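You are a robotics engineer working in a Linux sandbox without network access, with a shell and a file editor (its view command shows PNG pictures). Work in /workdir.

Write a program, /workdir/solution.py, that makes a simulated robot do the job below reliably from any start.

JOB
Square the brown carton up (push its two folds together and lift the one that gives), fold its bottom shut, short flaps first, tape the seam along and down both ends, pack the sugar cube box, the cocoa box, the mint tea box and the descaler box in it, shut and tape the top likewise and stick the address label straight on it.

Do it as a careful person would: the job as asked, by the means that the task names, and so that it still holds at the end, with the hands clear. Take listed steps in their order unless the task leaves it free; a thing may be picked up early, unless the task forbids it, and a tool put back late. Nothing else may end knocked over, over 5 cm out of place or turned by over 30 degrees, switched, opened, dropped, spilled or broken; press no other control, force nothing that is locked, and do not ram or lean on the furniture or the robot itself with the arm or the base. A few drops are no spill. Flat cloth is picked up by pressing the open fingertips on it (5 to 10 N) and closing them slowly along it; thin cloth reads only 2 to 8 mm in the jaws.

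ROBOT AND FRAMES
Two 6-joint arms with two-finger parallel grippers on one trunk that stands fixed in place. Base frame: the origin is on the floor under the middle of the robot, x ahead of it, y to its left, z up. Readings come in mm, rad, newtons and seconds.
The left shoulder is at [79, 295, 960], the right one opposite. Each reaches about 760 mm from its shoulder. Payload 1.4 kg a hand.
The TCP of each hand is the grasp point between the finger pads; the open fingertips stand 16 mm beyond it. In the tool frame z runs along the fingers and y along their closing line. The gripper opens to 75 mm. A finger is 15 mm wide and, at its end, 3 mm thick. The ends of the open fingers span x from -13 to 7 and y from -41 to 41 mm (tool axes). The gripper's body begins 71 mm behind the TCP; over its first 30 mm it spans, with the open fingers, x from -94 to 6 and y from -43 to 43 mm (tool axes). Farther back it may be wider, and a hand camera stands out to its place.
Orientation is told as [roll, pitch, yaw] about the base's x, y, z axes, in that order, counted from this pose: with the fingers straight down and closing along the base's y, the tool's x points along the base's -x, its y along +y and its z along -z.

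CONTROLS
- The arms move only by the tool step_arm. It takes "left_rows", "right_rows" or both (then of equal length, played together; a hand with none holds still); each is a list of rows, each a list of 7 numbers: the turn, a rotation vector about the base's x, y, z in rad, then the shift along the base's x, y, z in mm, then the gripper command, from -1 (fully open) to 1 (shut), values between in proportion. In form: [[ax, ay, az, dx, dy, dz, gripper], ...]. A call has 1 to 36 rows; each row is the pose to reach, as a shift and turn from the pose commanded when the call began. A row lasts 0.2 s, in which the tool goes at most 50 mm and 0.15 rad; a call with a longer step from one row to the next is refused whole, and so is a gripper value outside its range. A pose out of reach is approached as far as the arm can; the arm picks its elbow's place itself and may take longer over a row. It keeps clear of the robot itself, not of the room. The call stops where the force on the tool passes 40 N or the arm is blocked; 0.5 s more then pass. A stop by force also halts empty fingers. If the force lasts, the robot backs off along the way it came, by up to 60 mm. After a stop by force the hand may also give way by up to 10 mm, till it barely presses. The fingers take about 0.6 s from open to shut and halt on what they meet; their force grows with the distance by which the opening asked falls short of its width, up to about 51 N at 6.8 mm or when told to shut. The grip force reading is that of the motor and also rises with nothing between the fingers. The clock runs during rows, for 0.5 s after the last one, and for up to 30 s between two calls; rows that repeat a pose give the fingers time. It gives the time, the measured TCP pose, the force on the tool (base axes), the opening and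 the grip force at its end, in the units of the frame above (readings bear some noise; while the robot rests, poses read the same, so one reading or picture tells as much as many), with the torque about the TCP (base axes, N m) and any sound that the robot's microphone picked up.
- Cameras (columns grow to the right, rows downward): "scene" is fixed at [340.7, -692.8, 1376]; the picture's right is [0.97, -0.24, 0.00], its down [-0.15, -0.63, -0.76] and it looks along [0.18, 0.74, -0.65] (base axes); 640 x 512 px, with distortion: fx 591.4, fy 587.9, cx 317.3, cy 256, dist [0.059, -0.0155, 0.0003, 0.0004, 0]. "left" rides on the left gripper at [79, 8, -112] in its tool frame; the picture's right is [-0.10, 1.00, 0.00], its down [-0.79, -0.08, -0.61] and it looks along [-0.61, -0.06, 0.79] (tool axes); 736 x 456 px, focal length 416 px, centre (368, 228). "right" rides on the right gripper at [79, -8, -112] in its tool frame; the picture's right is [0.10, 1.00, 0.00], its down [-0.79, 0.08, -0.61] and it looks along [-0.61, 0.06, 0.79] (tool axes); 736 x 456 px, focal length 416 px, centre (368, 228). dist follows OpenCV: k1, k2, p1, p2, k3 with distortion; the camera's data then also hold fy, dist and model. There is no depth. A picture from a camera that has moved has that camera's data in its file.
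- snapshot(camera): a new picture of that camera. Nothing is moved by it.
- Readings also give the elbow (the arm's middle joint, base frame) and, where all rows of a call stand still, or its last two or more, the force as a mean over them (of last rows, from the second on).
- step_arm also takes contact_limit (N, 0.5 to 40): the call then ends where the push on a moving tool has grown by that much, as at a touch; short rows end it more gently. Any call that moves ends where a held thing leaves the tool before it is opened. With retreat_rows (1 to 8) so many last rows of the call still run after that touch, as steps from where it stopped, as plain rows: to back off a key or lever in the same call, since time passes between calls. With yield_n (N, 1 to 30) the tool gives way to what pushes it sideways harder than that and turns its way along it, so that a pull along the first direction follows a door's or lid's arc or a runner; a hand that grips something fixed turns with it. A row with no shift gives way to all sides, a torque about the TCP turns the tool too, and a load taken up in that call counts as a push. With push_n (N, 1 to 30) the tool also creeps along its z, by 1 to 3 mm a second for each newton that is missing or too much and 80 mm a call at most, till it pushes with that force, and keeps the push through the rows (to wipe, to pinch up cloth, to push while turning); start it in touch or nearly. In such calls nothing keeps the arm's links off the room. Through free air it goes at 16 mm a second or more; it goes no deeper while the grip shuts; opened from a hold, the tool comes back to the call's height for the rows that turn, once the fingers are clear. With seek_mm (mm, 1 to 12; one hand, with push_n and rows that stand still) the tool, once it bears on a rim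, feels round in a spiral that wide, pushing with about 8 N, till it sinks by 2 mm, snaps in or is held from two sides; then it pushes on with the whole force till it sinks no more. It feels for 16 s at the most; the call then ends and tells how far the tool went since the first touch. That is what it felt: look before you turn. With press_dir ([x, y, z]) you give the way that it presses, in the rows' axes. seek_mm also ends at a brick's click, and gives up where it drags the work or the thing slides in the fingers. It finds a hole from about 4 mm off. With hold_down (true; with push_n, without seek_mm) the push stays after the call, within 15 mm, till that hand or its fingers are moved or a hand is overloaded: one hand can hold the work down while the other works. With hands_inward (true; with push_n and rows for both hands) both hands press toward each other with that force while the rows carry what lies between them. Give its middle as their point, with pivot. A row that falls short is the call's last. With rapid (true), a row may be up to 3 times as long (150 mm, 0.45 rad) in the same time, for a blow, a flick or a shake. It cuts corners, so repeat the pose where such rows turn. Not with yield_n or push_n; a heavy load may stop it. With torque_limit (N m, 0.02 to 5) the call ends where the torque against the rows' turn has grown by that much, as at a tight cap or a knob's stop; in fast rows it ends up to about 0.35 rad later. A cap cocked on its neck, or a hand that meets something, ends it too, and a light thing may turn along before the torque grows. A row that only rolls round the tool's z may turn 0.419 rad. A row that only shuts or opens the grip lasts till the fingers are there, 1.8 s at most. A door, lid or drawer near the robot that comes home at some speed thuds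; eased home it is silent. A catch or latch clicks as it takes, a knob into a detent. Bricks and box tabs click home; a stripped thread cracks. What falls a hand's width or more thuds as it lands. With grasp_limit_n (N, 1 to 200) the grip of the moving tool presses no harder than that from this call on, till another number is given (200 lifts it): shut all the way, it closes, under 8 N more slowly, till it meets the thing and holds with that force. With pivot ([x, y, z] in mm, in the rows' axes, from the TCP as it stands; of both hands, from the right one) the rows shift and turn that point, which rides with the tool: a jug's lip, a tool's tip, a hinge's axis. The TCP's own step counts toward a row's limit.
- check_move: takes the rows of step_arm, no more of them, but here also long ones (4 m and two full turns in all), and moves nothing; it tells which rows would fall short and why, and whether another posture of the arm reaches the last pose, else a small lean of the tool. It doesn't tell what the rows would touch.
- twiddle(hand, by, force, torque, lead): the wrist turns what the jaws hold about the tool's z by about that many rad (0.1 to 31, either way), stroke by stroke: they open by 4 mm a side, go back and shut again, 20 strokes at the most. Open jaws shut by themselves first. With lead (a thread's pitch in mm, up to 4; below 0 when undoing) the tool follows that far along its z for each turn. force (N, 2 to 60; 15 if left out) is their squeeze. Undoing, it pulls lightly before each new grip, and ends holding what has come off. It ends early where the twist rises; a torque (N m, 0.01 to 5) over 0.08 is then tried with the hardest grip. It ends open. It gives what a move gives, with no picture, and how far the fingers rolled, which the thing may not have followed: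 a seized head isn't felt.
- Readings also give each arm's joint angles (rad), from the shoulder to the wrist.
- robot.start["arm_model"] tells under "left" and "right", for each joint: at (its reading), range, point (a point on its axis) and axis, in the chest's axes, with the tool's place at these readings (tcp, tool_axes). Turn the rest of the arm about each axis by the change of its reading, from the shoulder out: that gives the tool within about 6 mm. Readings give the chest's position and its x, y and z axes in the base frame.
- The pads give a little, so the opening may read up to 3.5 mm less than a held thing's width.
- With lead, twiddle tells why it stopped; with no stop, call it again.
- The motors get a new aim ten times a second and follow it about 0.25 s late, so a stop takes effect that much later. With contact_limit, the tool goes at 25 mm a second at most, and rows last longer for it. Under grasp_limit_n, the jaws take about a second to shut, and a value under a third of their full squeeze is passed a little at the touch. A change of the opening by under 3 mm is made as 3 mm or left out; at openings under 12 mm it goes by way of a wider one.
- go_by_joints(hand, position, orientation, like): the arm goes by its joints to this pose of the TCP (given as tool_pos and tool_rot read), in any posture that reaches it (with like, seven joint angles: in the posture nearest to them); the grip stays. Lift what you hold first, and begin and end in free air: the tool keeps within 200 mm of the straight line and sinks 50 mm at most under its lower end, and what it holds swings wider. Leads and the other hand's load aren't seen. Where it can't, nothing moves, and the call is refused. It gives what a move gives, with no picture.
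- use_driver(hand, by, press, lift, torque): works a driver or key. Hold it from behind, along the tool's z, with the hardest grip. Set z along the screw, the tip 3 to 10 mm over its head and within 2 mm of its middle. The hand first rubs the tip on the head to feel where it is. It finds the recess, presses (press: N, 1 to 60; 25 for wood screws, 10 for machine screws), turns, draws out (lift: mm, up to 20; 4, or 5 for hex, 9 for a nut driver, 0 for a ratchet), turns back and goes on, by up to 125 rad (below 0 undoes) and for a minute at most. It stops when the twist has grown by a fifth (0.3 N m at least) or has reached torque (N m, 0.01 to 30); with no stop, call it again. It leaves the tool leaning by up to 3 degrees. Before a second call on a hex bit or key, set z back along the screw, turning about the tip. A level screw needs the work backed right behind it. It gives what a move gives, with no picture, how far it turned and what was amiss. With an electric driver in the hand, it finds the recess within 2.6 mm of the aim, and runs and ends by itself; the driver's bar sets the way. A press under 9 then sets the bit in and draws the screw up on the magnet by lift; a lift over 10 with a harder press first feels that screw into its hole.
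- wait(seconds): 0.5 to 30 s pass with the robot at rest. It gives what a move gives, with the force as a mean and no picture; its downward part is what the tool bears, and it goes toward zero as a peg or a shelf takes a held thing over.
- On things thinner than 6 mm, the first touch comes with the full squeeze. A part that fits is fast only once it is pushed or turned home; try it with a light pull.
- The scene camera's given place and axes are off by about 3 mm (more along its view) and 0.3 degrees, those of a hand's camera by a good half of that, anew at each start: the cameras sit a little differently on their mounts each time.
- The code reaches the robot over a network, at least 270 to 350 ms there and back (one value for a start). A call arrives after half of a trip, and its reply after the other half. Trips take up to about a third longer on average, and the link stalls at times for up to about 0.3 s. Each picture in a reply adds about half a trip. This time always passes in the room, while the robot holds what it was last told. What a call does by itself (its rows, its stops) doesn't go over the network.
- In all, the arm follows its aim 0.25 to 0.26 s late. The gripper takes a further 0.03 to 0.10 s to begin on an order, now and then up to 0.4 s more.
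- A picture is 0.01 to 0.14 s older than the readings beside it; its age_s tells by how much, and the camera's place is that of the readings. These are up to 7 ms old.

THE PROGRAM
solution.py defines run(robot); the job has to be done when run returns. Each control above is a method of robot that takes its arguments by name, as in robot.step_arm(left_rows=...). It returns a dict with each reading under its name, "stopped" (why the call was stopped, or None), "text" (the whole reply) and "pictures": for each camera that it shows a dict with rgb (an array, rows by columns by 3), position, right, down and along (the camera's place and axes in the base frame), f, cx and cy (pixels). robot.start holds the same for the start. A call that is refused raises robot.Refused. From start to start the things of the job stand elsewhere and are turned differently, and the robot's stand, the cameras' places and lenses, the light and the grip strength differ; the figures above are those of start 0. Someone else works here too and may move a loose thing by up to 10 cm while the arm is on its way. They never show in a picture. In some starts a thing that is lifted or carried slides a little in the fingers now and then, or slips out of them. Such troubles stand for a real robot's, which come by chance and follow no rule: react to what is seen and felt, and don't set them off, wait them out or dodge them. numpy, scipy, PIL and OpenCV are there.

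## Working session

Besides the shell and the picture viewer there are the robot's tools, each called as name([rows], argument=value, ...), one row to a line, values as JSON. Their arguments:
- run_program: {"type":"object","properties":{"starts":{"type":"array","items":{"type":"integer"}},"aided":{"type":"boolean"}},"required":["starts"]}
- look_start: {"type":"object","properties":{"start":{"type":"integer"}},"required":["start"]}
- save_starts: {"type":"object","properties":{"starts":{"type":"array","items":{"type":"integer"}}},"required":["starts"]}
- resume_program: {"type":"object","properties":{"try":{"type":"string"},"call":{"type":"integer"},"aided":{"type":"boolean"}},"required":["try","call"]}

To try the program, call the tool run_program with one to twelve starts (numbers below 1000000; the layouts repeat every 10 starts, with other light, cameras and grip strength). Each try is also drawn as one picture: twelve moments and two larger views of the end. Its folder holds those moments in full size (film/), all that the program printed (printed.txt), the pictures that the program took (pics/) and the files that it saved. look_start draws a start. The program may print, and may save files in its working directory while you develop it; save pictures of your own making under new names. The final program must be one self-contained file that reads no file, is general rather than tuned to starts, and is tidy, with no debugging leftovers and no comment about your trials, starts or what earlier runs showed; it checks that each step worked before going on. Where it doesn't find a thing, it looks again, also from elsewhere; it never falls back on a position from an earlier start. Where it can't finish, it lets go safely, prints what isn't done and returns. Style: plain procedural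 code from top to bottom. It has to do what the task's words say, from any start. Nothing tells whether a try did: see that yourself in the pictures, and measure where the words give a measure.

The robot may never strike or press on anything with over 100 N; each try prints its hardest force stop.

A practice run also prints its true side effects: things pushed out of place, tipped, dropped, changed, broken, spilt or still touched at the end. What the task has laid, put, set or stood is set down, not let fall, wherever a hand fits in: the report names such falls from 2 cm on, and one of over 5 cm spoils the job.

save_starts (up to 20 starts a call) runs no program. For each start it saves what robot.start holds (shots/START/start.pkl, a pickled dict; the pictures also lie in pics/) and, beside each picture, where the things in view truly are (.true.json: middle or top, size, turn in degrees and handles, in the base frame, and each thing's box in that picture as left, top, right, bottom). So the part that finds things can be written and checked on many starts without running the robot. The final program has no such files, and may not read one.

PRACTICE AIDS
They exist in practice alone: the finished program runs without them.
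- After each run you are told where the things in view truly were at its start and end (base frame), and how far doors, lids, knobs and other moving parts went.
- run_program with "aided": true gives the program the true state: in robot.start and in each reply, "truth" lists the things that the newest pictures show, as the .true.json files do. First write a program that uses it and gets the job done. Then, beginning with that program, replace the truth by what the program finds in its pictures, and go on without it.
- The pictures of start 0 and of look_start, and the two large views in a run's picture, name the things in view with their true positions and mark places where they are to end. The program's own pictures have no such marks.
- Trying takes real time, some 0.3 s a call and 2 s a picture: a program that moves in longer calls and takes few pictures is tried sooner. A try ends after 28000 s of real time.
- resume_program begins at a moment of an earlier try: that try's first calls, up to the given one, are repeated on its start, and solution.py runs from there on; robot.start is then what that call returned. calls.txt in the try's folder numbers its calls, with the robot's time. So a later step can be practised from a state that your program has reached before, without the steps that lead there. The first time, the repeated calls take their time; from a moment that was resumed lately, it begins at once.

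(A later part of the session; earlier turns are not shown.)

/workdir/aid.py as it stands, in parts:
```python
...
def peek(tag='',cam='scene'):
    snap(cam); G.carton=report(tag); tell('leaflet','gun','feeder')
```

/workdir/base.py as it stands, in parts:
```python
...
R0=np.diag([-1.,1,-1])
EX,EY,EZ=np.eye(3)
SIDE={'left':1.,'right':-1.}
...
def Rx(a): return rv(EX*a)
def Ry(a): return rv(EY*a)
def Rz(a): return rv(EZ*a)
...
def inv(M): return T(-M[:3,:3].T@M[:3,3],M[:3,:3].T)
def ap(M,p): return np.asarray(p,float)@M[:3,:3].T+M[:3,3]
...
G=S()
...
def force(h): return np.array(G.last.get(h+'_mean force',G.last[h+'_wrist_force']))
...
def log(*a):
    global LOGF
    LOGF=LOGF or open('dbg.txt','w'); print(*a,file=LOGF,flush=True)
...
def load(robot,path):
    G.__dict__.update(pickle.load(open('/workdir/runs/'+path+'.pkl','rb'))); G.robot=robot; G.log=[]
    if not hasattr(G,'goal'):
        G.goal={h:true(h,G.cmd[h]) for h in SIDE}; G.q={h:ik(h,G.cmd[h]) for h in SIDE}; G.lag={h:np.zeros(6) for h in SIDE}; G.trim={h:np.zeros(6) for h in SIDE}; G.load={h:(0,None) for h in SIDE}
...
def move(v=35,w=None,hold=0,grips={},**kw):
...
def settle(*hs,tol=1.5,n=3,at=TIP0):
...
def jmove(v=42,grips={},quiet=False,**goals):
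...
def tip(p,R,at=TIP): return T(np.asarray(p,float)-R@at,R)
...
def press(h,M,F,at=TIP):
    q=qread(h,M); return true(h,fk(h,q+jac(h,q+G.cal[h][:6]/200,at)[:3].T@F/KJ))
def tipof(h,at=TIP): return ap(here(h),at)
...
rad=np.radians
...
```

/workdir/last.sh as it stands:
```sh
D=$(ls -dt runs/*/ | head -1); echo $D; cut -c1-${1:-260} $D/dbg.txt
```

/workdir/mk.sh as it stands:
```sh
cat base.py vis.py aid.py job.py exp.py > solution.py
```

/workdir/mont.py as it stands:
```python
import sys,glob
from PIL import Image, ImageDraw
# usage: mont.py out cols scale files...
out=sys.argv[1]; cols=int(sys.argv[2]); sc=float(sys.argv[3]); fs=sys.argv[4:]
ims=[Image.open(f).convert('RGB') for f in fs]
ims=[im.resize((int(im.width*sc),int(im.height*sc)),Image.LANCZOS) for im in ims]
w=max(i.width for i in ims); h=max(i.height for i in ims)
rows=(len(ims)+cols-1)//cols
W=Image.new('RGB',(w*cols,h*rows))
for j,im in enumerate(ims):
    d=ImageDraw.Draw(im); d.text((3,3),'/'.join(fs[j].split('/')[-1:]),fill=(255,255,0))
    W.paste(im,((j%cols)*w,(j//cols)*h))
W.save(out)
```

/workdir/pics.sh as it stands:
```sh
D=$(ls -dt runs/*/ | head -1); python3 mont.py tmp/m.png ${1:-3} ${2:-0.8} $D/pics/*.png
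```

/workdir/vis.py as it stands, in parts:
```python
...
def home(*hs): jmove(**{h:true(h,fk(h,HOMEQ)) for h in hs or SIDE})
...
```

resume_program(try="006_start2", call=48, aided=true)

```text
start 2: the program ran to its end; ended at 194 s after 49 calls; force stops 0; side effects: parcel gun was pushed out of place; picture: runs/019_start2/film.png
truly, at the start (base frame, mm): brown carton middle [455.0, 44.0, 752.0], turned -90.0 degrees; sugar cube box middle [360.0, 244.0, 768.0], turned 0.0 degrees; brown carton inside top [410.0, 44.0, 828.0], turned -90.0 degrees; cocoa box middle [360.0, 344.0, 770.0], turned 0.0 degrees; mint tea box middle [485.0, 244.0, 770.0], turned 0.0 degrees; descaler box middle [485.0, 344.0, 765.0], turned 0.0 degrees; address label middle [614.0, 269.0, 825.0], turned -90.0 degrees; brown carton front bottom flap middle [366.0, 44.0, 752.0], turned to 0.0 degrees (shut 90.0, open 0.0); brown carton left bottom flap middle [370.0, 74.0, 758.0], turned to 0.0 degrees (shut 90.0, open 0.0); brown carton back bottom flap middle [366.0, -106.0, 761.0], turned to 0.0 degrees (shut 90.0, open 0.0); brown carton right bottom flap middle [370.0, -136.0, 754.0], turned to -0.0 degrees (shut 90.0, open 0.0); brown carton left wall middle [455.0, 74.0, 758.0], turned to 2.0 degrees (shut 90.0, open 0.0); brown carton back wall middle [455.0, -106.0, 761.0], turned to 178.0 degrees (shut 90.0, open 0.0); brown carton right wall middle [455.0, -136.0, 754.0], turned to 2.0 degrees (shut 90.0, open 0.0); brown carton left top flap middle [540.0, 74.0, 758.0], turned to 0.0 degrees (shut 90.0, open 0.0); brown carton front top flap middle [544.0, 44.0, 752.0], turned to 0.0 degrees (shut 90.0, open 0.0)
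truly, at the end (base frame, mm): brown carton middle [443.0, 77.0, 752.0], turned -93.0 degrees; sugar cube box middle [360.0, 244.0, 768.0], turned 0.0 degrees; brown carton inside top [399.0, 79.0, 828.0], turned -93.0 degrees; cocoa box middle [360.0, 344.0, 770.0], turned 0.0 degrees; mint tea box middle [497.0, 251.0, 770.0], turned -3.0 degrees; descaler box middle [485.0, 344.0, 765.0], turned 0.0 degrees; address label middle [614.0, 269.0, 825.0], turned -90.0 degrees; red tape gun middle [449.0, -280.0, 779.0], turned 6.0 degrees; brown carton left wall middle [445.0, 107.0, 758.0], turned to 2.0 degrees (shut 90.0, open 0.0); brown carton right wall middle [433.0, -103.0, 754.0], turned to 2.0 degrees (shut 90.0, open 0.0); brown carton left top flap middle [530.0, 102.0, 758.0], turned to 0.1 degrees (shut 90.0, open 0.0); brown carton back wall middle [435.0, -73.0, 761.0], turned to 178.0 degrees (shut 90.0, open 0.0); brown carton right top flap middle [518.0, -108.0, 754.0], turned to -0.0 degrees (shut 90.0, open 0.0); brown carton front top flap middle [532.0, 72.0, 752.0], turned to 0.1 degrees (shut 90.0, open 0.0); brown carton right bottom flap middle [348.0, -98.0, 754.0], turned to -0.0 degrees (shut 90.0, open 0.0); brown carton back top flap middle [523.0, -78.0, 761.0], turned to 0.3 degrees (shut 90.0, open 0.0)
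truly, parts that move: brown carton front bottom flap turns from 90 (shut) to 0 (open) degrees: 0 at the start, -0.1 to 0 on the way, -0 at the end; brown carton left bottom flap turns from 90 (shut) to 0 (open) degrees: 0 at the start, 0 to 0.5 on the way, 0.4 at the end; brown carton back bottom flap turns from 90 (shut) to 0 (open) degrees: 0 at the start, 0 to 0.3 on the way, 0.3 at the end; brown carton right bottom flap turns from 90 (shut) to 0 (open) degrees: -0 at the start, -0 to -0 on the way, -0 at the end; brown carton left wall turns from 90 (shut) to 0 (open) degrees: 2 at the start, 2 to 2.1 on the way, 2 at the end; brown carton back wall turns from 90 (shut) to 0 (open) degrees: 178 at the start, 177.9 to 178 on the way, 178 at the end; brown carton right wall turns from 90 (shut) to 0 (open) degrees: 2 at the start, 2 to 2.1 on the way, 2 at the end; brown carton left top flap turns from 90 (shut) to 0 (open) degrees: 0 at the start, 0 to 0.1 on the way, 0.1 at the end
SAVED open call 68
SAVED bent call 80
SAVED stood call 97
```

```bash
cd /workdir; sh last.sh 250; sh pics.sh 4 0.75
```

```text
runs/019_start2/
#49 t=91.6 L [ 384.7  203.  1000.7] e=[ 1.6 -0.6  0.3] r=[-0.5 -0.2  0.2] F=[-5.9  1.8 -4.4] w=75.0/0.1; R [ 377.6 -191.   998.7] e=[-2.5  2.4 -2.4] r=[0.1 0.4 0.6] F=[-0.4 -1.7 -0.2] w=75.0/0.1; 
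lean {'left': np.float64(0.15), 'right': np.float64(0.15)}
#50 t=93.4 L [450.4 171.  856.3] e=[-0.4  0.7  1.9] r=[ 0.1 -0.  -0. ] F=[-4.3 -0.3  1.7] w=0.0/41.7; R [ 449.5 -219.7  855.6] e=[-0.7  0.6  0.2] r=[-0.2  0.1 -0.2] F=[-2.3 -0.1  1.1] w=0.0/38.9; 
#51 t=95.2 L [450.5 169.1 784.9] e=[-0.3 -1.1  0.4] r=[-0.1 -0.3  0.1] F=[-0.4  0.   2.9] w=0.0/41.8; R [ 450.1 -219.7  785.5] e=[-0.1  0.6  0.2] r=[-0.  -0.2 -0.2] F=[ 3.7  0.8 -0.1] w=0.0/38.4; 
   settled 0 ('left', array([-0.2, -1.2,  0.5])) ('right', array([-0. ,  0.5,  0.2]))
#52 t=96.8 L [449.4 169.4 767.8] e=[-1.4 -0.8  1.4] r=[-0.1 -0.1  0.1] F=[0.8 1.2 1.1] w=0.0/41.6; R [ 449.2 -220.1  768.6] e=[-1.1  0.1  0.2] r=[-0.1 -0.2 -0.2] F=[-3.   0.8  2.1] w=0.0/38.7; 
   settled 2 ('left', array([ 1.1, -0.4, -0.8])) ('right', array([-0.1,  0.6, -0.5]))
#56 t=101.9 L [452.2 160.9 766.2] e=[ 1.4  1.6 -0.2] r=[ 0.2 -0.3  0.3] F=[-4.6  1.1  1.5] w=0.0/41.7; R [ 451.2 -209.6  769.5] e=[ 1.  -0.5  1.1] r=[ 0.1 -0.1  0.4] F=[-5.1 -1.   1.4] w=0.0/38.9; 
   TRUE held mid [454.8 -54.  756.4] u [   1.2 -100.    -0. ] w [100.    1.2  -0.1] skew 2 flaps [-0.  0.  0.  0.  0. -0.  0.  0.] 11 0.8
#66 t=120.7 L [483.1  80.6 772.3] e=[  3.4 -11.7   5.8] r=[-2.9 -0.8 -0.5] F=[ 1.8 -3.4  2.6] w=0.0/41.9; R [ 480.6 -255.4  835.4] e=[1.  0.8 2. ] r=[ 0.1 -0.2  0.4] F=[-0.2  0.9  2.3] w=0.0/38.7; 
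#67 t=124.0 L [479.3 115.7 912. ] e=[-0.3 -1.6 -4.4] r=[-0.9  1.2 -0.1] F=[-2.7 -0.7 -2.2] w=0.0/41.9; R [ 480.2 -270.6  917.8] e=[ 0.5  0.6 -5.5] r=[0.3 0.5 0.2] F=[-1.   0.3 -2.8] w=0.0/39.3; 
   TRUE rest mid [457.  -44.  756.1] u [   2.6 -100.    -0.3] w [100.    2.6  -0. ] skew 2 flaps [-0. -0.  0.  0.  0. -0.  0.  0.] 10 0.9
#69 t=128.9 L [296.2  14.9 818.7] e=[ 0.8  2.1 -2.9] r=[0.5 0.1 0.3] F=[ 3.  -5.2 -3.2] w=0.0/41.5; R [ 443.6 -252.5  813.5] e=[ 0.7 -0.6 -0.2] r=[ 0.1 -0.2  0.2] F=[ 6.1  2.1 -0.3] w=0.0/38.3; 
#70 t=130.9 L [311.   14.9 776.8] e=[ 0.7  1.5 -0.8] r=[ 0.4 -0.   0. ] F=[-1.8  2.5  2.5] w=0.0/41.4; R [ 443.6 -251.2  762. ] e=[0.7 0.7 8.3] r=[ 0.4 -0.4  0.4] F=[-1.7 -1.1  7.4] w=0.0/38.3; 
   settled 1 ('left', array([ 0.9,  0.1, -0.6]))
#72 t=134.1 L [338.3   7.6 772.1] e=[ 3.  -6.5  7.5] r=[-1.6 -1.2  0.4] F=[-1.9  2.1  5.7] w=0.0/41.1; 
#73 t=136.2 L [336.3   6.8 768.9] e=[ 40.  -44.7  55.7] r=[ -9.4 -13.4   1.7] F=[-0.3 -2.5 10.7] w=0.0/41.2; ["left hand out of reach, approached as far as the arm can: row 6 (row 6: the arm would meet the robot's body; short by 13.0 mm and 0.052 rad
pin [  27.6 -109.1    7.6]
#74 t=141.8 R [ 442.7 -117.5  896.6] e=[1.  0.2 1.3] r=[ 0.4 -0.3  0.4] F=[-3.8 -2.1 -1. ] w=0.0/39.0; 
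   TRUE mid mid [464.2 -46.  756.3] u [   2.2 -100.    -0.1] w [100.    2.2  -0.1] skew 2 flaps [-0. -0.  0.  0.  0. -0.  0.  0.] 12 0.8
#76 t=147.7 R [432.   39.2 829.4] e=[-0.7 -0.6  1.8] r=[ 0.1 -0.   0.1] F=[-4.  -3.6 -0.4] w=0.0/39.1; 
   TRUE held mid [464.2 -46.  756.4] u [   2.3 -100.    -0.1] w [100.    2.3   0. ] skew 2 flaps [-0. -0.  0.  0.  0. -0.  0.  0.] 11 0.7
push [-11.  -18.4  63.4] [  27.4 -109.2    7.5]
#78 t=155.3 R [ 442.4 -196.3  922.9] e=[ 1.  -0.3 -2.9] r=[-0.   0.4  0. ] F=[-2.7  1.2 -2.5] w=0.0/38.4; 
#79 t=159.0 L [307.5  -0.  835.5] e=[ 12.1 -12.9  13.9] r=[-1.9 -3.9  0.5] F=[ 1.3  0.3 -4.1] w=0.0/41.7; 
   TRUE rest mid [464.2 -46.  756.3] u [   2.2 -100.    -0.2] w [100.    2.2  -0. ] skew 2 flaps [-0. -0.  0.  0.  0. -0.  0.  0.] 11 0.7
#81 t=163.3 L [ 396.4  191.7 1015. ] e=[ 13.3 -12.   14.6] r=[ 4.4 -1.5  2.1] F=[-1.5  0.4 -2.9] w=0.0/41.5; R [ 383.1 -192.7 1000.4] e=[ 3.   0.7 -0.6] r=[ 0.3 -0.4  0.3] F=[-1.2 -0.2 -1. ] w=0.0/38.5; 
room {'left': array([-2.1, 36.5, 33.6, 31.2, 29.5, 28.4, 28. , 28.1, 28.9, 30.2, 32. , 31.9]), 'right': array([32.4, 41. , 42.5, 44. , 45.5, 47. , 48.3, 49.5, 50.5, 35.4, 21.4, 27.4])}
#82 t=168.0 L [468.2 117.3 873.8] e=[ 11.2 -11.7  16.5] r=[ 3.3  3.7 -0.3] F=[ 0.7 -0.6  4.6] w=45.3/0.0; R [ 464.8 -222.   858.1] e=[-0.  -0.9  0.8] r=[-0.2 -0.4  0.1] F=[-0.1  1.1  2.7] w=45.0/0.1; 
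MARGIN left -0.049037408752893086 [ 0.2  1.1  2.2 -1.6  0.8  1.7]
#83 t=170.3 L [472.   77.3 808.8] e=[ 14.1 -11.7  21.5] r=[ 2.7  1.3 -0.1] F=[-3.2  1.9  4.5] w=45.3/0.0; R [ 491.7 -195.1  836.9] e=[ 27.8 -13.9  49.6] r=[ -3.9 -19.   -1.8] F=[ 0.7 -4.5 14.3] w=43.8/0.2; 
   settled 2 ('left', array([ 8.8, -3.8, 20.2])) ('right', array([19.8,  1.1, 52.1]))
MARGIN left -0.04933955838942938 [ 0.2  1.1  2.2 -1.6  0.8  1.7]
#87 t=175.5 L [468.5  81.8 808.1] e=[10.4  2.8 20.8] r=[0.2 2.3 0.3] F=[-2.8  2.7  8.9] w=45.0/0.0; R [ 481.  -174.7  835.1] e=[17.3 -3.5 47.7] r=[ -2.6 -18.5  -0.6] F=[ 6.6 -9.  23.3] w=42.9/0.1; 
MARGIN left -0.05692290081350038 [ 0.2  1.1  2.2 -1.6  0.7  1.7]
#88 t=177.7 L [458.9  66.2 809.6] e=[20.7 10.6 16.2] r=[1.1 2.8 2.9] F=[0.1 4.3 1.3] w=45.3/0.1; R [ 466.  -154.7  834.1] e=[22.6 -8.4 45. ] r=[ -2.  -19.1  -2.5] F=[ 4.  -8.8 23. ] w=42.9/0.0; 
   TRUE clamped mid [462.  -39.  756.5] u [  5.7 -99.8   0.1] w [99.8  5.7  0.1] skew 2 flaps [-0. -0.  0.  0.  0. -0.  0.  0.] 10 0.9
MARGIN left -0.0395118035815154 [ 0.2  1.1  2.2 -1.6  0.7  1.7]
#90 t=183.4 L [472.5  64.9 948.4] e=[22.8  1.6  2.1] r=[0.1 6.3 0. ] F=[-7.6 -0.9  0.2] w=45.3/0.1; R [ 423.7 -121.7  912.9] e=[-30.6  15.6 -30.2] r=[ 2.8 12.8  1.1] F=[-5.   0.8  0.5] w=45.0/0.0; 
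   TRUE half mid [439.    1.4 756.4] u [ -5.6 -99.8  -0. ] w [99.8 -5.6  0.1] skew 2 flaps [-0. -0.  0.  0.  0. -0.  0.  0.] 10 0.7
#92 t=187.7 L [479.6  73.2 903.2] e=[25.4  1.3 -2.8] r=[-1.2  6.2  0.4] F=[-8.3 -2.1  0.9] w=45.3/0.1; R [ 431.9 -114.3  881.2] e=[-24.3  15.9 -23.4] r=[ 0.9 13.2 -0.6] F=[-6.8  1.9  2. ] w=45.0/0.0; 
   TRUE turned mid [439.    1.4 756.3] u [ -5.6 -99.8   0. ] w [99.8 -5.6  0.2] skew 2 flaps [-0. -0.  0.  0.  0. -0.  0.  0.] 9 0.8
#94 t=190.6 L [477.9  73.3 882.1] e=[23.6  1.4 -2.1] r=[-1.4  6.2  0.2] F=[0.4 0.1 2. ] w=45.3/0.1; R [ 430.1 -114.   870. ] e=[-26.1  16.3 -12.5] r=[ 0.9 13.5 -0.5] F=[-0.8 -0.6  6.8] w=44.7/0.1; 
   TRUE down mid [439.    1.4 756.3] u [ -5.6 -99.8   0. ] w [99.8 -5.6  0.2] skew 2 flaps [-0. -0.  0.  0.  0. -0.  0.  0.] 9 0.8
MARGIN right -0.028114837446470586 [-0.2  1.   1.2  1.6  0.7  1.2]
#96 t=193.7 L [485.3 148.7 892.4] e=[ 24.3  -6.4 -13.9] r=[-1.4  6.5  1.2] F=[ 0.6 -0.9 -1.3] w=45.3/0.1; R [ 439.3 -178.9  874.9] e=[-21.7  36.2 -31.4] r=[ 2.4 12.8 -1.3] F=[-3.   1.2  0.5] w=45.0/0.1; ['right hand out of reach, approached as far as
   TRUE stood mid [439.    1.8 756.6] u [ -5.5 -99.8   0.3] w [99.8 -5.5 -0.1] skew 2 flaps [-0. -0.  0.  0.  0. -0.  0.  0.] 9 0.6
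```

View /workdir/tmp/m.png

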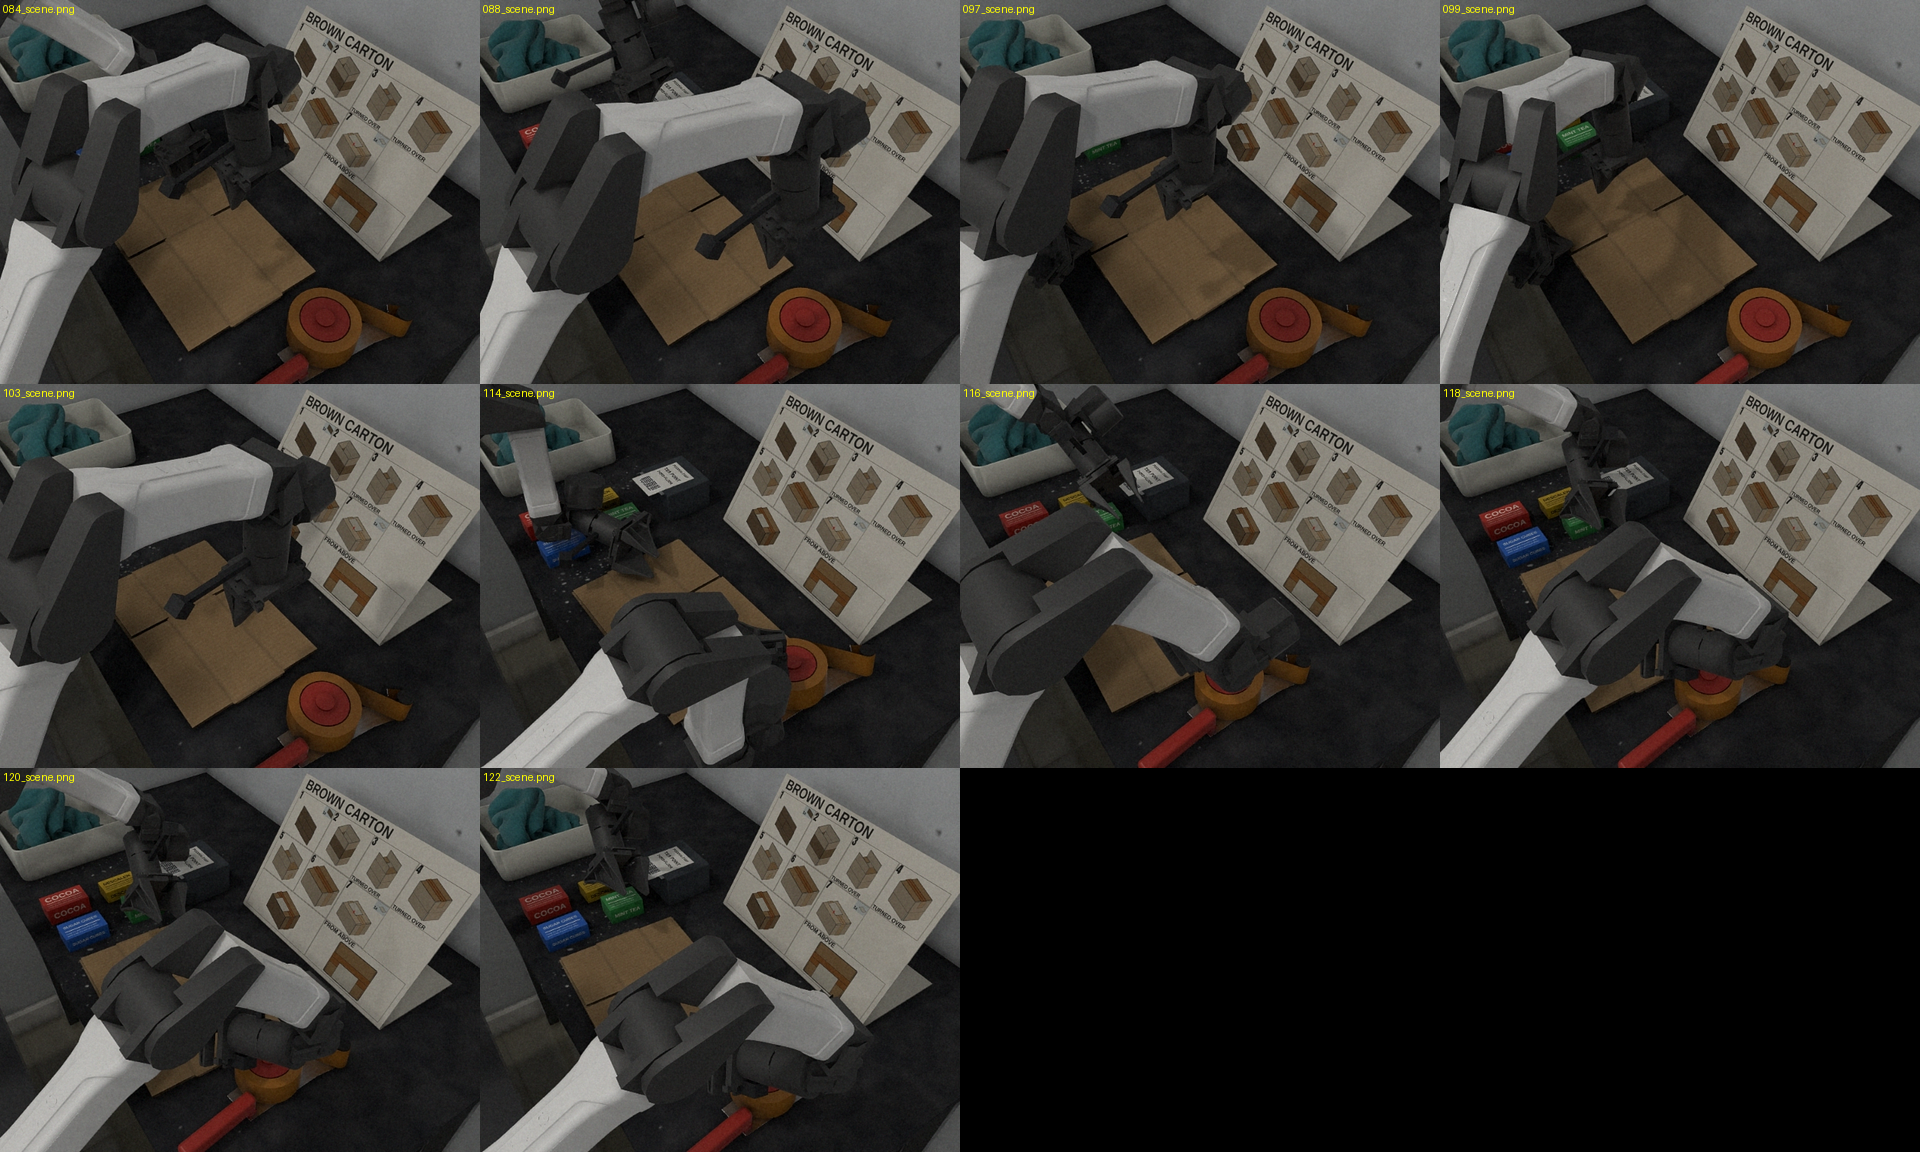

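```bash
cd /workdir; cat > exp.py <<'E'
def run(robot):
    load(robot,'006_start2/st_cal'); G.carton=(G.TC,rad(2.2),np.zeros(8)); C=G.TC
    home()
    def at(h,u,z,F=0,down=0,tilt=None):
        tilt={'left':-0.22,'right':0.05}[h] if tilt is None else tilt
        return press(h,tip(ap(C,[u,0,z]),C[:3,:3]@Rz(np.pi/2)@Rx(tilt)@Ry(-0.15)@R0),C[:3,0]*F*SIDE[h]-EZ*down)
    def st(t): log(t,ap(inv(C),tipof('left')),ap(inv(C),tipof('right')),force('left'),force('right'))
    jmove(left=at('left',-118,90),right=at('right',268,90),grips={'left':1,'right':1},quiet=True)
    move(left=at('left',-118,15),right=at('right',268,15),v=15,quiet=True); settle('left','right')
    move(left=at('left',-118,1,0,4),right=at('right',268,1,0,4),v=5,quiet=True); st('table')
    for F in (8,12,16,22):
        move(left=at('left',-108,1,3,4),right=at('right',259,1,3,3),v=6,quiet=True); st('touch')
        move(left=at('left',-108,1,F,4),right=at('right',259,1,F,2),v=10,quiet=True); st('push %d'%F)
        for z in (8,16,28):
            move(left=at('left',-108,1,F,4),right=at('right',259,z,F),v=5,quiet=True); st(' lift %d'%z); peek()
        if G.carton[1]>rad(8): break
        move(left=at('left',-108,1,F,4),right=at('right',259,1,F,2),v=10,quiet=True)
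    r=robot.check_move(left_rows=[[0,0,0,0,0,100,1],[0,0,0,-250,-100,100,1],[0,0,0,-300,-200,100,1],[0,0,0,600,0,100,1]]); log(r)
E
sh mk.sh
```

```text
(no output)
```

resume_program(try="006_start2", call=48, aided=true)

```text
start 2: the program ran to its end; ended at 145 s after 41 calls; force stops 0; side effects: parcel is still touched; parcel back is still touched; parcel left is still touched; picture: runs/020_start2/film.png
truly, at the start (base frame, mm): brown carton middle [455.0, 44.0, 752.0], turned -90.0 degrees; sugar cube box middle [360.0, 244.0, 768.0], turned 0.0 degrees; brown carton inside top [410.0, 44.0, 828.0], turned -90.0 degrees; cocoa box middle [360.0, 344.0, 770.0], turned 0.0 degrees; mint tea box middle [485.0, 244.0, 770.0], turned 0.0 degrees; descaler box middle [485.0, 344.0, 765.0], turned 0.0 degrees; address label middle [614.0, 269.0, 825.0], turned -90.0 degrees; brown carton front bottom flap middle [366.0, 44.0, 752.0], turned to 0.0 degrees (shut 90.0, open 0.0); brown carton left bottom flap middle [370.0, 74.0, 758.0], turned to 0.0 degrees (shut 90.0, open 0.0); brown carton back bottom flap middle [366.0, -106.0, 761.0], turned to 0.0 degrees (shut 90.0, open 0.0); brown carton right bottom flap middle [370.0, -136.0, 754.0], turned to -0.0 degrees (shut 90.0, open 0.0); brown carton left wall middle [455.0, 74.0, 758.0], turned to 2.0 degrees (shut 90.0, open 0.0); brown carton back wall middle [455.0, -106.0, 761.0], turned to 178.0 degrees (shut 90.0, open 0.0); brown carton right wall middle [455.0, -136.0, 754.0], turned to 2.0 degrees (shut 90.0, open 0.0); brown carton left top flap middle [540.0, 74.0, 758.0], turned to 0.0 degrees (shut 90.0, open 0.0); brown carton front top flap middle [544.0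, 44.0, 752.0], turned to 0.0 degrees (shut 90.0, open 0.0)
truly, at the end (base frame, mm): brown carton middle [455.0, 47.0, 753.0], turned -90.0 degrees; brown carton inside top [411.0, 47.0, 830.0], turned -90.0 degrees; cocoa box middle [360.0, 344.0, 770.0], turned 0.0 degrees; mint tea box middle [485.0, 244.0, 770.0], turned 0.0 degrees; descaler box middle [485.0, 344.0, 765.0], turned 0.0 degrees; address label middle [614.0, 269.0, 825.0], turned -90.0 degrees; brown carton left wall middle [455.0, 77.0, 760.0], turned to 2.7 degrees (shut 90.0, open 0.0); brown carton right wall middle [455.0, -133.0, 755.0], turned to 2.7 degrees (shut 90.0, open 0.0); brown carton right bottom flap middle [370.0, -133.0, 755.0], turned to 0.1 degrees (shut 90.0, open 0.0); brown carton back wall middle [455.0, -103.0, 763.0], turned to 177.3 degrees (shut 90.0, open 0.0); brown carton left bottom flap middle [370.0, 77.0, 760.0], turned to 0.0 degrees (shut 90.0, open 0.0); brown carton left top flap middle [540.0, 77.0, 760.0], turned to 0.0 degrees (shut 90.0, open 0.0); red tape gun middle [479.0, -331.0, 779.0], turned 0.0 degrees; brown carton back bottom flap middle [366.0, -103.0, 763.0], turned to 0.0 degrees (shut 90.0, open 0.0); brown carton front bottom flap middle [366.0, 47.0, 753.0], turned to 0.4 degrees (shut 90.0, open 0.0); brown carton front top flap middle [544.0, 47.0, 752.0], turned to 0.2 degrees (shut 90.0, open 0.0)
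truly, parts that move: brown carton front bottom flap turns from 90 (shut) to 0 (open) degrees: 0 at the start, 0 to 0.4 on the way, 0.4 at the end; brown carton left bottom flap turns from 90 (shut) to 0 (open) degrees: 0 at the start, 0 to 0 on the way, 0 at the end; brown carton back bottom flap turns from 90 (shut) to 0 (open) degrees: 0 at the start, 0 to 0 on the way, 0 at the end; brown carton right bottom flap turns from 90 (shut) to 0 (open) degrees: -0 at the start, -0 to 0.1 on the way, 0.1 at the end; brown carton left wall turns from 90 (shut) to 0 (open) degrees: 2 at the start, 2 to 2.7 on the way, 2.7 at the end; brown carton back wall turns from 90 (shut) to 0 (open) degrees: 178 at the start, 177.3 to 178 on the way, 177.3 at the end; brown carton right wall turns from 90 (shut) to 0 (open) degrees: 2 at the start, 2 to 2.7 on the way, 2.7 at the end; brown carton left top flap turns from 90 (shut) to 0 (open) degrees: 0 at the start, 0 to 0 on the way, 0 at the end
```

```bash
cd /workdir; sh last.sh 130;  tail -1 $(ls -dt runs/*/ | head -1)/dbg.txt | cut -c1-2500
```

```text
runs/020_start2/
#49 t=91.6 L [ 384.7  203.  1000.7] e=[ 1.6 -0.6  0.3] r=[-0.5 -0.2  0.2] F=[-5.9  1.8 -4.4] w=75.0/0.1; R [ 377.6 -191.   998.7] 
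   settled 0 ('left', array([-1. , -0.7,  0.7])) ('right', array([-0.7,  1.3,  0.1]))
table [-120.7   -6.    -0.8] [268.7  -6.7  -3.4] [0.9 1.3 5.5] [-3.4  0.8  5.5]
touch [-108.7   -4.3   -0.5] [253.7  -3.5  -1.8] [-4.9  5.1  5. ] [-3.5 -3.9  0.3]
push 8 [-106.9   -4.2    0.2] [252.   -2.3  -1. ] [-4.   9.5  2.4] [-2.9 -8.6 -0.4]
 lift 8 [-106.9   -4.1    0.3] [252.   -2.7   3.8] [-3.7  8.4  2.5] [-4.  -8.3 -3. ]
   TRUE  mid [456.  -27.8 759. ] u [   0.9 -100.     1.8] w [100.    0.9  -0. ] skew 2 flaps [ 0. -0.  0.  0.  0.  0.  0.  0.] 10 
 lift 16 [-106.9   -4.1    0.3] [251.5  -1.2  12.9] [-4.4  8.8  1.9] [ 0.2 -7.7 -2.2]
   TRUE  mid [456.8 -27.8 763.5] u [  1.2 -99.9   4.1] w [100.    1.2  -0. ] skew 2 flaps [ 0. -0.  0.  0.  0.  0.  0.  0.] 10 0.7
 lift 28 [-106.9   -4.1    0.3] [250.5  -0.6  25.8] [-4.   9.1  1.4] [-3.9 -8.  -1.5]
   TRUE  mid [457.2 -27.3 770. ] u [  1.4 -99.7   7.4] w [100.    1.4  -0. ] skew 2 flaps [ 0. -0.  0.  0.  0.  0.  0.  0.] 10 0.6
touch [-109.3   -4.4   -0.7] [254.5  -5.3  -2.9] [-0.8  1.6  4.5] [ 4.7 -0.9  4.2]
push 12 [-105.6   -3.9    0.9] [250.7  -3.6  -1.8] [-2.6 12.5  1.5] [ -5.9 -13.6  -0.6]
 lift 8 [-105.6   -3.9    0.9] [250.6  -4.1   4.7] [-2.  12.9  0.9] [  0.1 -12.1  -1.9]
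   TRUE  mid [455.4 -27.9 759.6] u [   0.3 -100.     1.2] w [100.    0.3  -1. ] skew 2 flaps [ 0. -0.  0.  0.  0.  0.  0.  0.] 10 
 lift 16 [-105.6   -3.8    0.9] [250.1  -2.9  12.8] [-3.2 13.2  2.3] [ -1.  -11.   -2.2]
   TRUE  mid [456.5 -27.6 764. ] u [  0.5 -99.9   3.5] w [100.    0.5  -0.6] skew 2 flaps [ 0. -0.  0.  0.  0.  0.  0.  0.] 10 0.7
 lift 28 [-105.6   -3.8    0.9] [249.4  -1.3  26.3] [-2.8 12.8  1.3] [  0.  -10.2  -1.4]
   TRUE  mid [457.  -27.2 770.7] u [  1.1 -99.7   7.2] w [100.    1.1  -0.4] skew 2 flaps [ 0. -0.  0.  0.  0.  0.  0.  0.] 10 0.7
touch [-109.6   -4.4   -0.8] [254.2  -6.6  -3.2] [-1.8  2.8  5.5] [-2.3 -1.3  2.6]
push 16 [-104.    -3.9    0.9] [249.4  -4.2  -0.7] [-5.8 17.5  2.1] [ -4.8 -17.5   0.2]
 lift 8 [-104.    -3.8    0.9] [249.4  -4.4   5. ] [-4.6 16.3  2.5] [  0.3 -15.6  -3. ]
   TRUE  mid [455.3 -28.  760. ] u [   0.3 -100.     1.2] w [100.    0.3  -0.6] skew 2 flaps [ 0. -0.  0.  0.  0.  0.  0.  0.] 10 
 lift 16 [-104.    -3.8    0.9] [248.8  -2.7  14.2] [-4.4 16.1  2.3] [  4.2 -14.6  -3.2]
   TRUE  mid [456.5 -27.6 764.4] u [  0.5 -99.9   3.9] w [100.    0.5   0.1] skew 2 flaps [ 0. -0.  0.  0.  0.  0.  0.  0.] 10 0.8
 lift 28 [-104.    -3.8    0.9] [247.8  -1.6  27.3] [-5.  15.9  1.9] [  1.  -15.8  -1.5]
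   TRUE  mid [457.  -27.1 771.1] u [  1.  -99.7   7.3] w [100.    1.1   0.2] skew 2 flaps [ 0. -0.  0.  0.  0.  0.  0.  0.] 10 0.9
touch [-109.3   -4.3   -0.9] [254.4  -7.3  -3.3] [-2.6  2.2  5.4] [-4.1 -2.6  4.1]
push 22 [-101.7   -3.7    1.2] [247.6  -6.2  -1.6] [-4.2 21.5  2.7] [ -4.7 -21.9   1.1]
 lift 8 [-101.9   -3.7    1.2] [247.3  -4.9   6.9] [-5.1 21.5  1.9] [  5.7 -20.   -1.7]
   TRUE  mid [455. -28. 761.] u [  -0.  -100.     1.8] w [100.   -0.   -0.1] skew 2 flaps [ 0. -0.  0.  0.  0.  0.  0.  0.] 10 0.5
 lift 16 [-101.9   -3.7    1.2] [246.8  -3.7  14.2] [-5.5 22.7  2.4] [ -1.2 -20.1  -0.9]
   TRUE  mid [455.9 -27.7 765. ] u [  0.2 -99.9   4. ] w [100.    0.2   0.5] skew 2 flaps [ 0. -0.  0.  0.  0.  0.  0.  0.] 10 0.9
 lift 28 [-101.9   -3.7    1.2] [245.9  -1.9  29.1] [-4.3 21.6  3. ] [  0.  -20.6  -1.4]
   TRUE  mid [456.7 -27.1 771.7] u [  0.9 -99.7   7.6] w [100.    0.9   0.5] skew 2 flaps [ 0. -0.  0.  0.  0.  0.  0.  0.] 10 0.8
{'stopped': None, 'text': "left hand would fall short: row 4 (row 4: the arm can't take that pose from this posture; short by 544.
{'stopped': None, 'text': "left hand would fall short: row 4 (row 4: the arm can't take that pose from this posture; short by 544.0 mm and 0.0 rad; no clear posture reaches the last pose from here)", 'left hand would fall short': "row 4 (row 4: the arm can't take that pose from this posture; short by 544.0 mm and 0.0 rad; no clear posture reaches the last pose from here)", 'truth': [{'name': 'brown carton', 'centre': [455.0, 47.0, 753.0], 'size': [210.0, 101.0, 4.0], 'yaw': -90.0, 'tilt': 0, 'foot_top_z': [750.0, 755.0]}, {'name': 'brown carton inside', 'top': [411.0, 47.0, 830.0], 'size': [198.0, 138.0], 'yaw': -90.0}, {'name': 'cocoa box', 'centre': [360.0, 344.0, 770.0], 'size': [90.0, 50.0, 40.0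], 'yaw': 0.0, 'tilt': 0, 'foot_top_z': [750.0, 790.0]}, {'name': 'mint tea box', 'centre': [485.0, 244.0, 770.0], 'size': [75.0, 54.0, 40.0], 'yaw': 0.0, 'tilt': 0, 'foot_top_z': [750.0, 790.0]}, {'name': 'descaler box', 'centre': [485.0, 344.0, 765.0], 'size': [80.0, 46.0, 30.0], 'yaw': 0.0, 'tilt': 0, 'foot_top_z': [750.0, 780.0]}, {'name': 'address label', 'centre': [614.0, 269.0, 825.0], 'size': [76.0, 114.0, 0.0], 'yaw': -90.0, 'tilt': 0, 'foot_top_z': [824.0, 826.0]}, {'name': 'brown carton left wall', 'centre': [455.0, 77.0, 760.0], 'moves': 'turns', 'axis': [-1.0, 0.0, 0.0], 'pivot': [455.0, 2.0, 761.0], 'now': 2.7, 'shut_open': [90.0, 0.0]}, {'name': 'brown carton right wall', 'centre': [455.0, -133.0, 755.0], 'moves': 'turns', 'axis': [-1.0, 0.0, 0.0], 'pivot': [455.0, -58.0, 754.0], 'now': 2.7, 'shut_open': [90.0, 0.0]}, {'name': 'brown carton right bottom flap', 'centre': [370.0, -133.0, 755.0], 'handles': [[340.0, -109.0, 755.0]], 'moves': 'turns', 'axis': [0.0, 1.0, -0.04], 'pivot': [408.0, -133.0, 755.0], 'now': 0.1, 'shut_open': [90.0, 0.0]}, {'name': 'brown carton back wall', 'centre': [455.0, -103.0, 763.0], 'moves': 'turns', 'axis': [-1.0, 0.0, 0.0], 'pivot': [455.0, -208.0, 760.0], 'now': 177.3, 'shut_open': [90.0, 0.0]}, {'name': 'brown carton left bottom flap', 'centre': [370.0, 77.0, 760.0], 'handles': [[341.0, 53.0, 762.0]], 'moves': 'turns', 'axis': [0.0, -1.0, 0.04], 'pivot': [409.0, 77.0, 760.0], 'now': 0.0, 'shut_open': [90.0, 0.0]}, {'name': 'brown carton left top flap', 'centre': [540.0, 77.0, 760.0], 'handles': [[570.0, 77.0, 760.0]], 'moves': 'turns', 'axis': [0.0, 1.0, -0.04], 'pivot': [502.0, 77.0, 760.0], 'now': 0.0, 'shut_open': [90.0, 0.0]}, {'name': 'red tape gun', 'centre': [479.0, -331.0, 779.0], 'size': [307.0, 125.0, 58
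```

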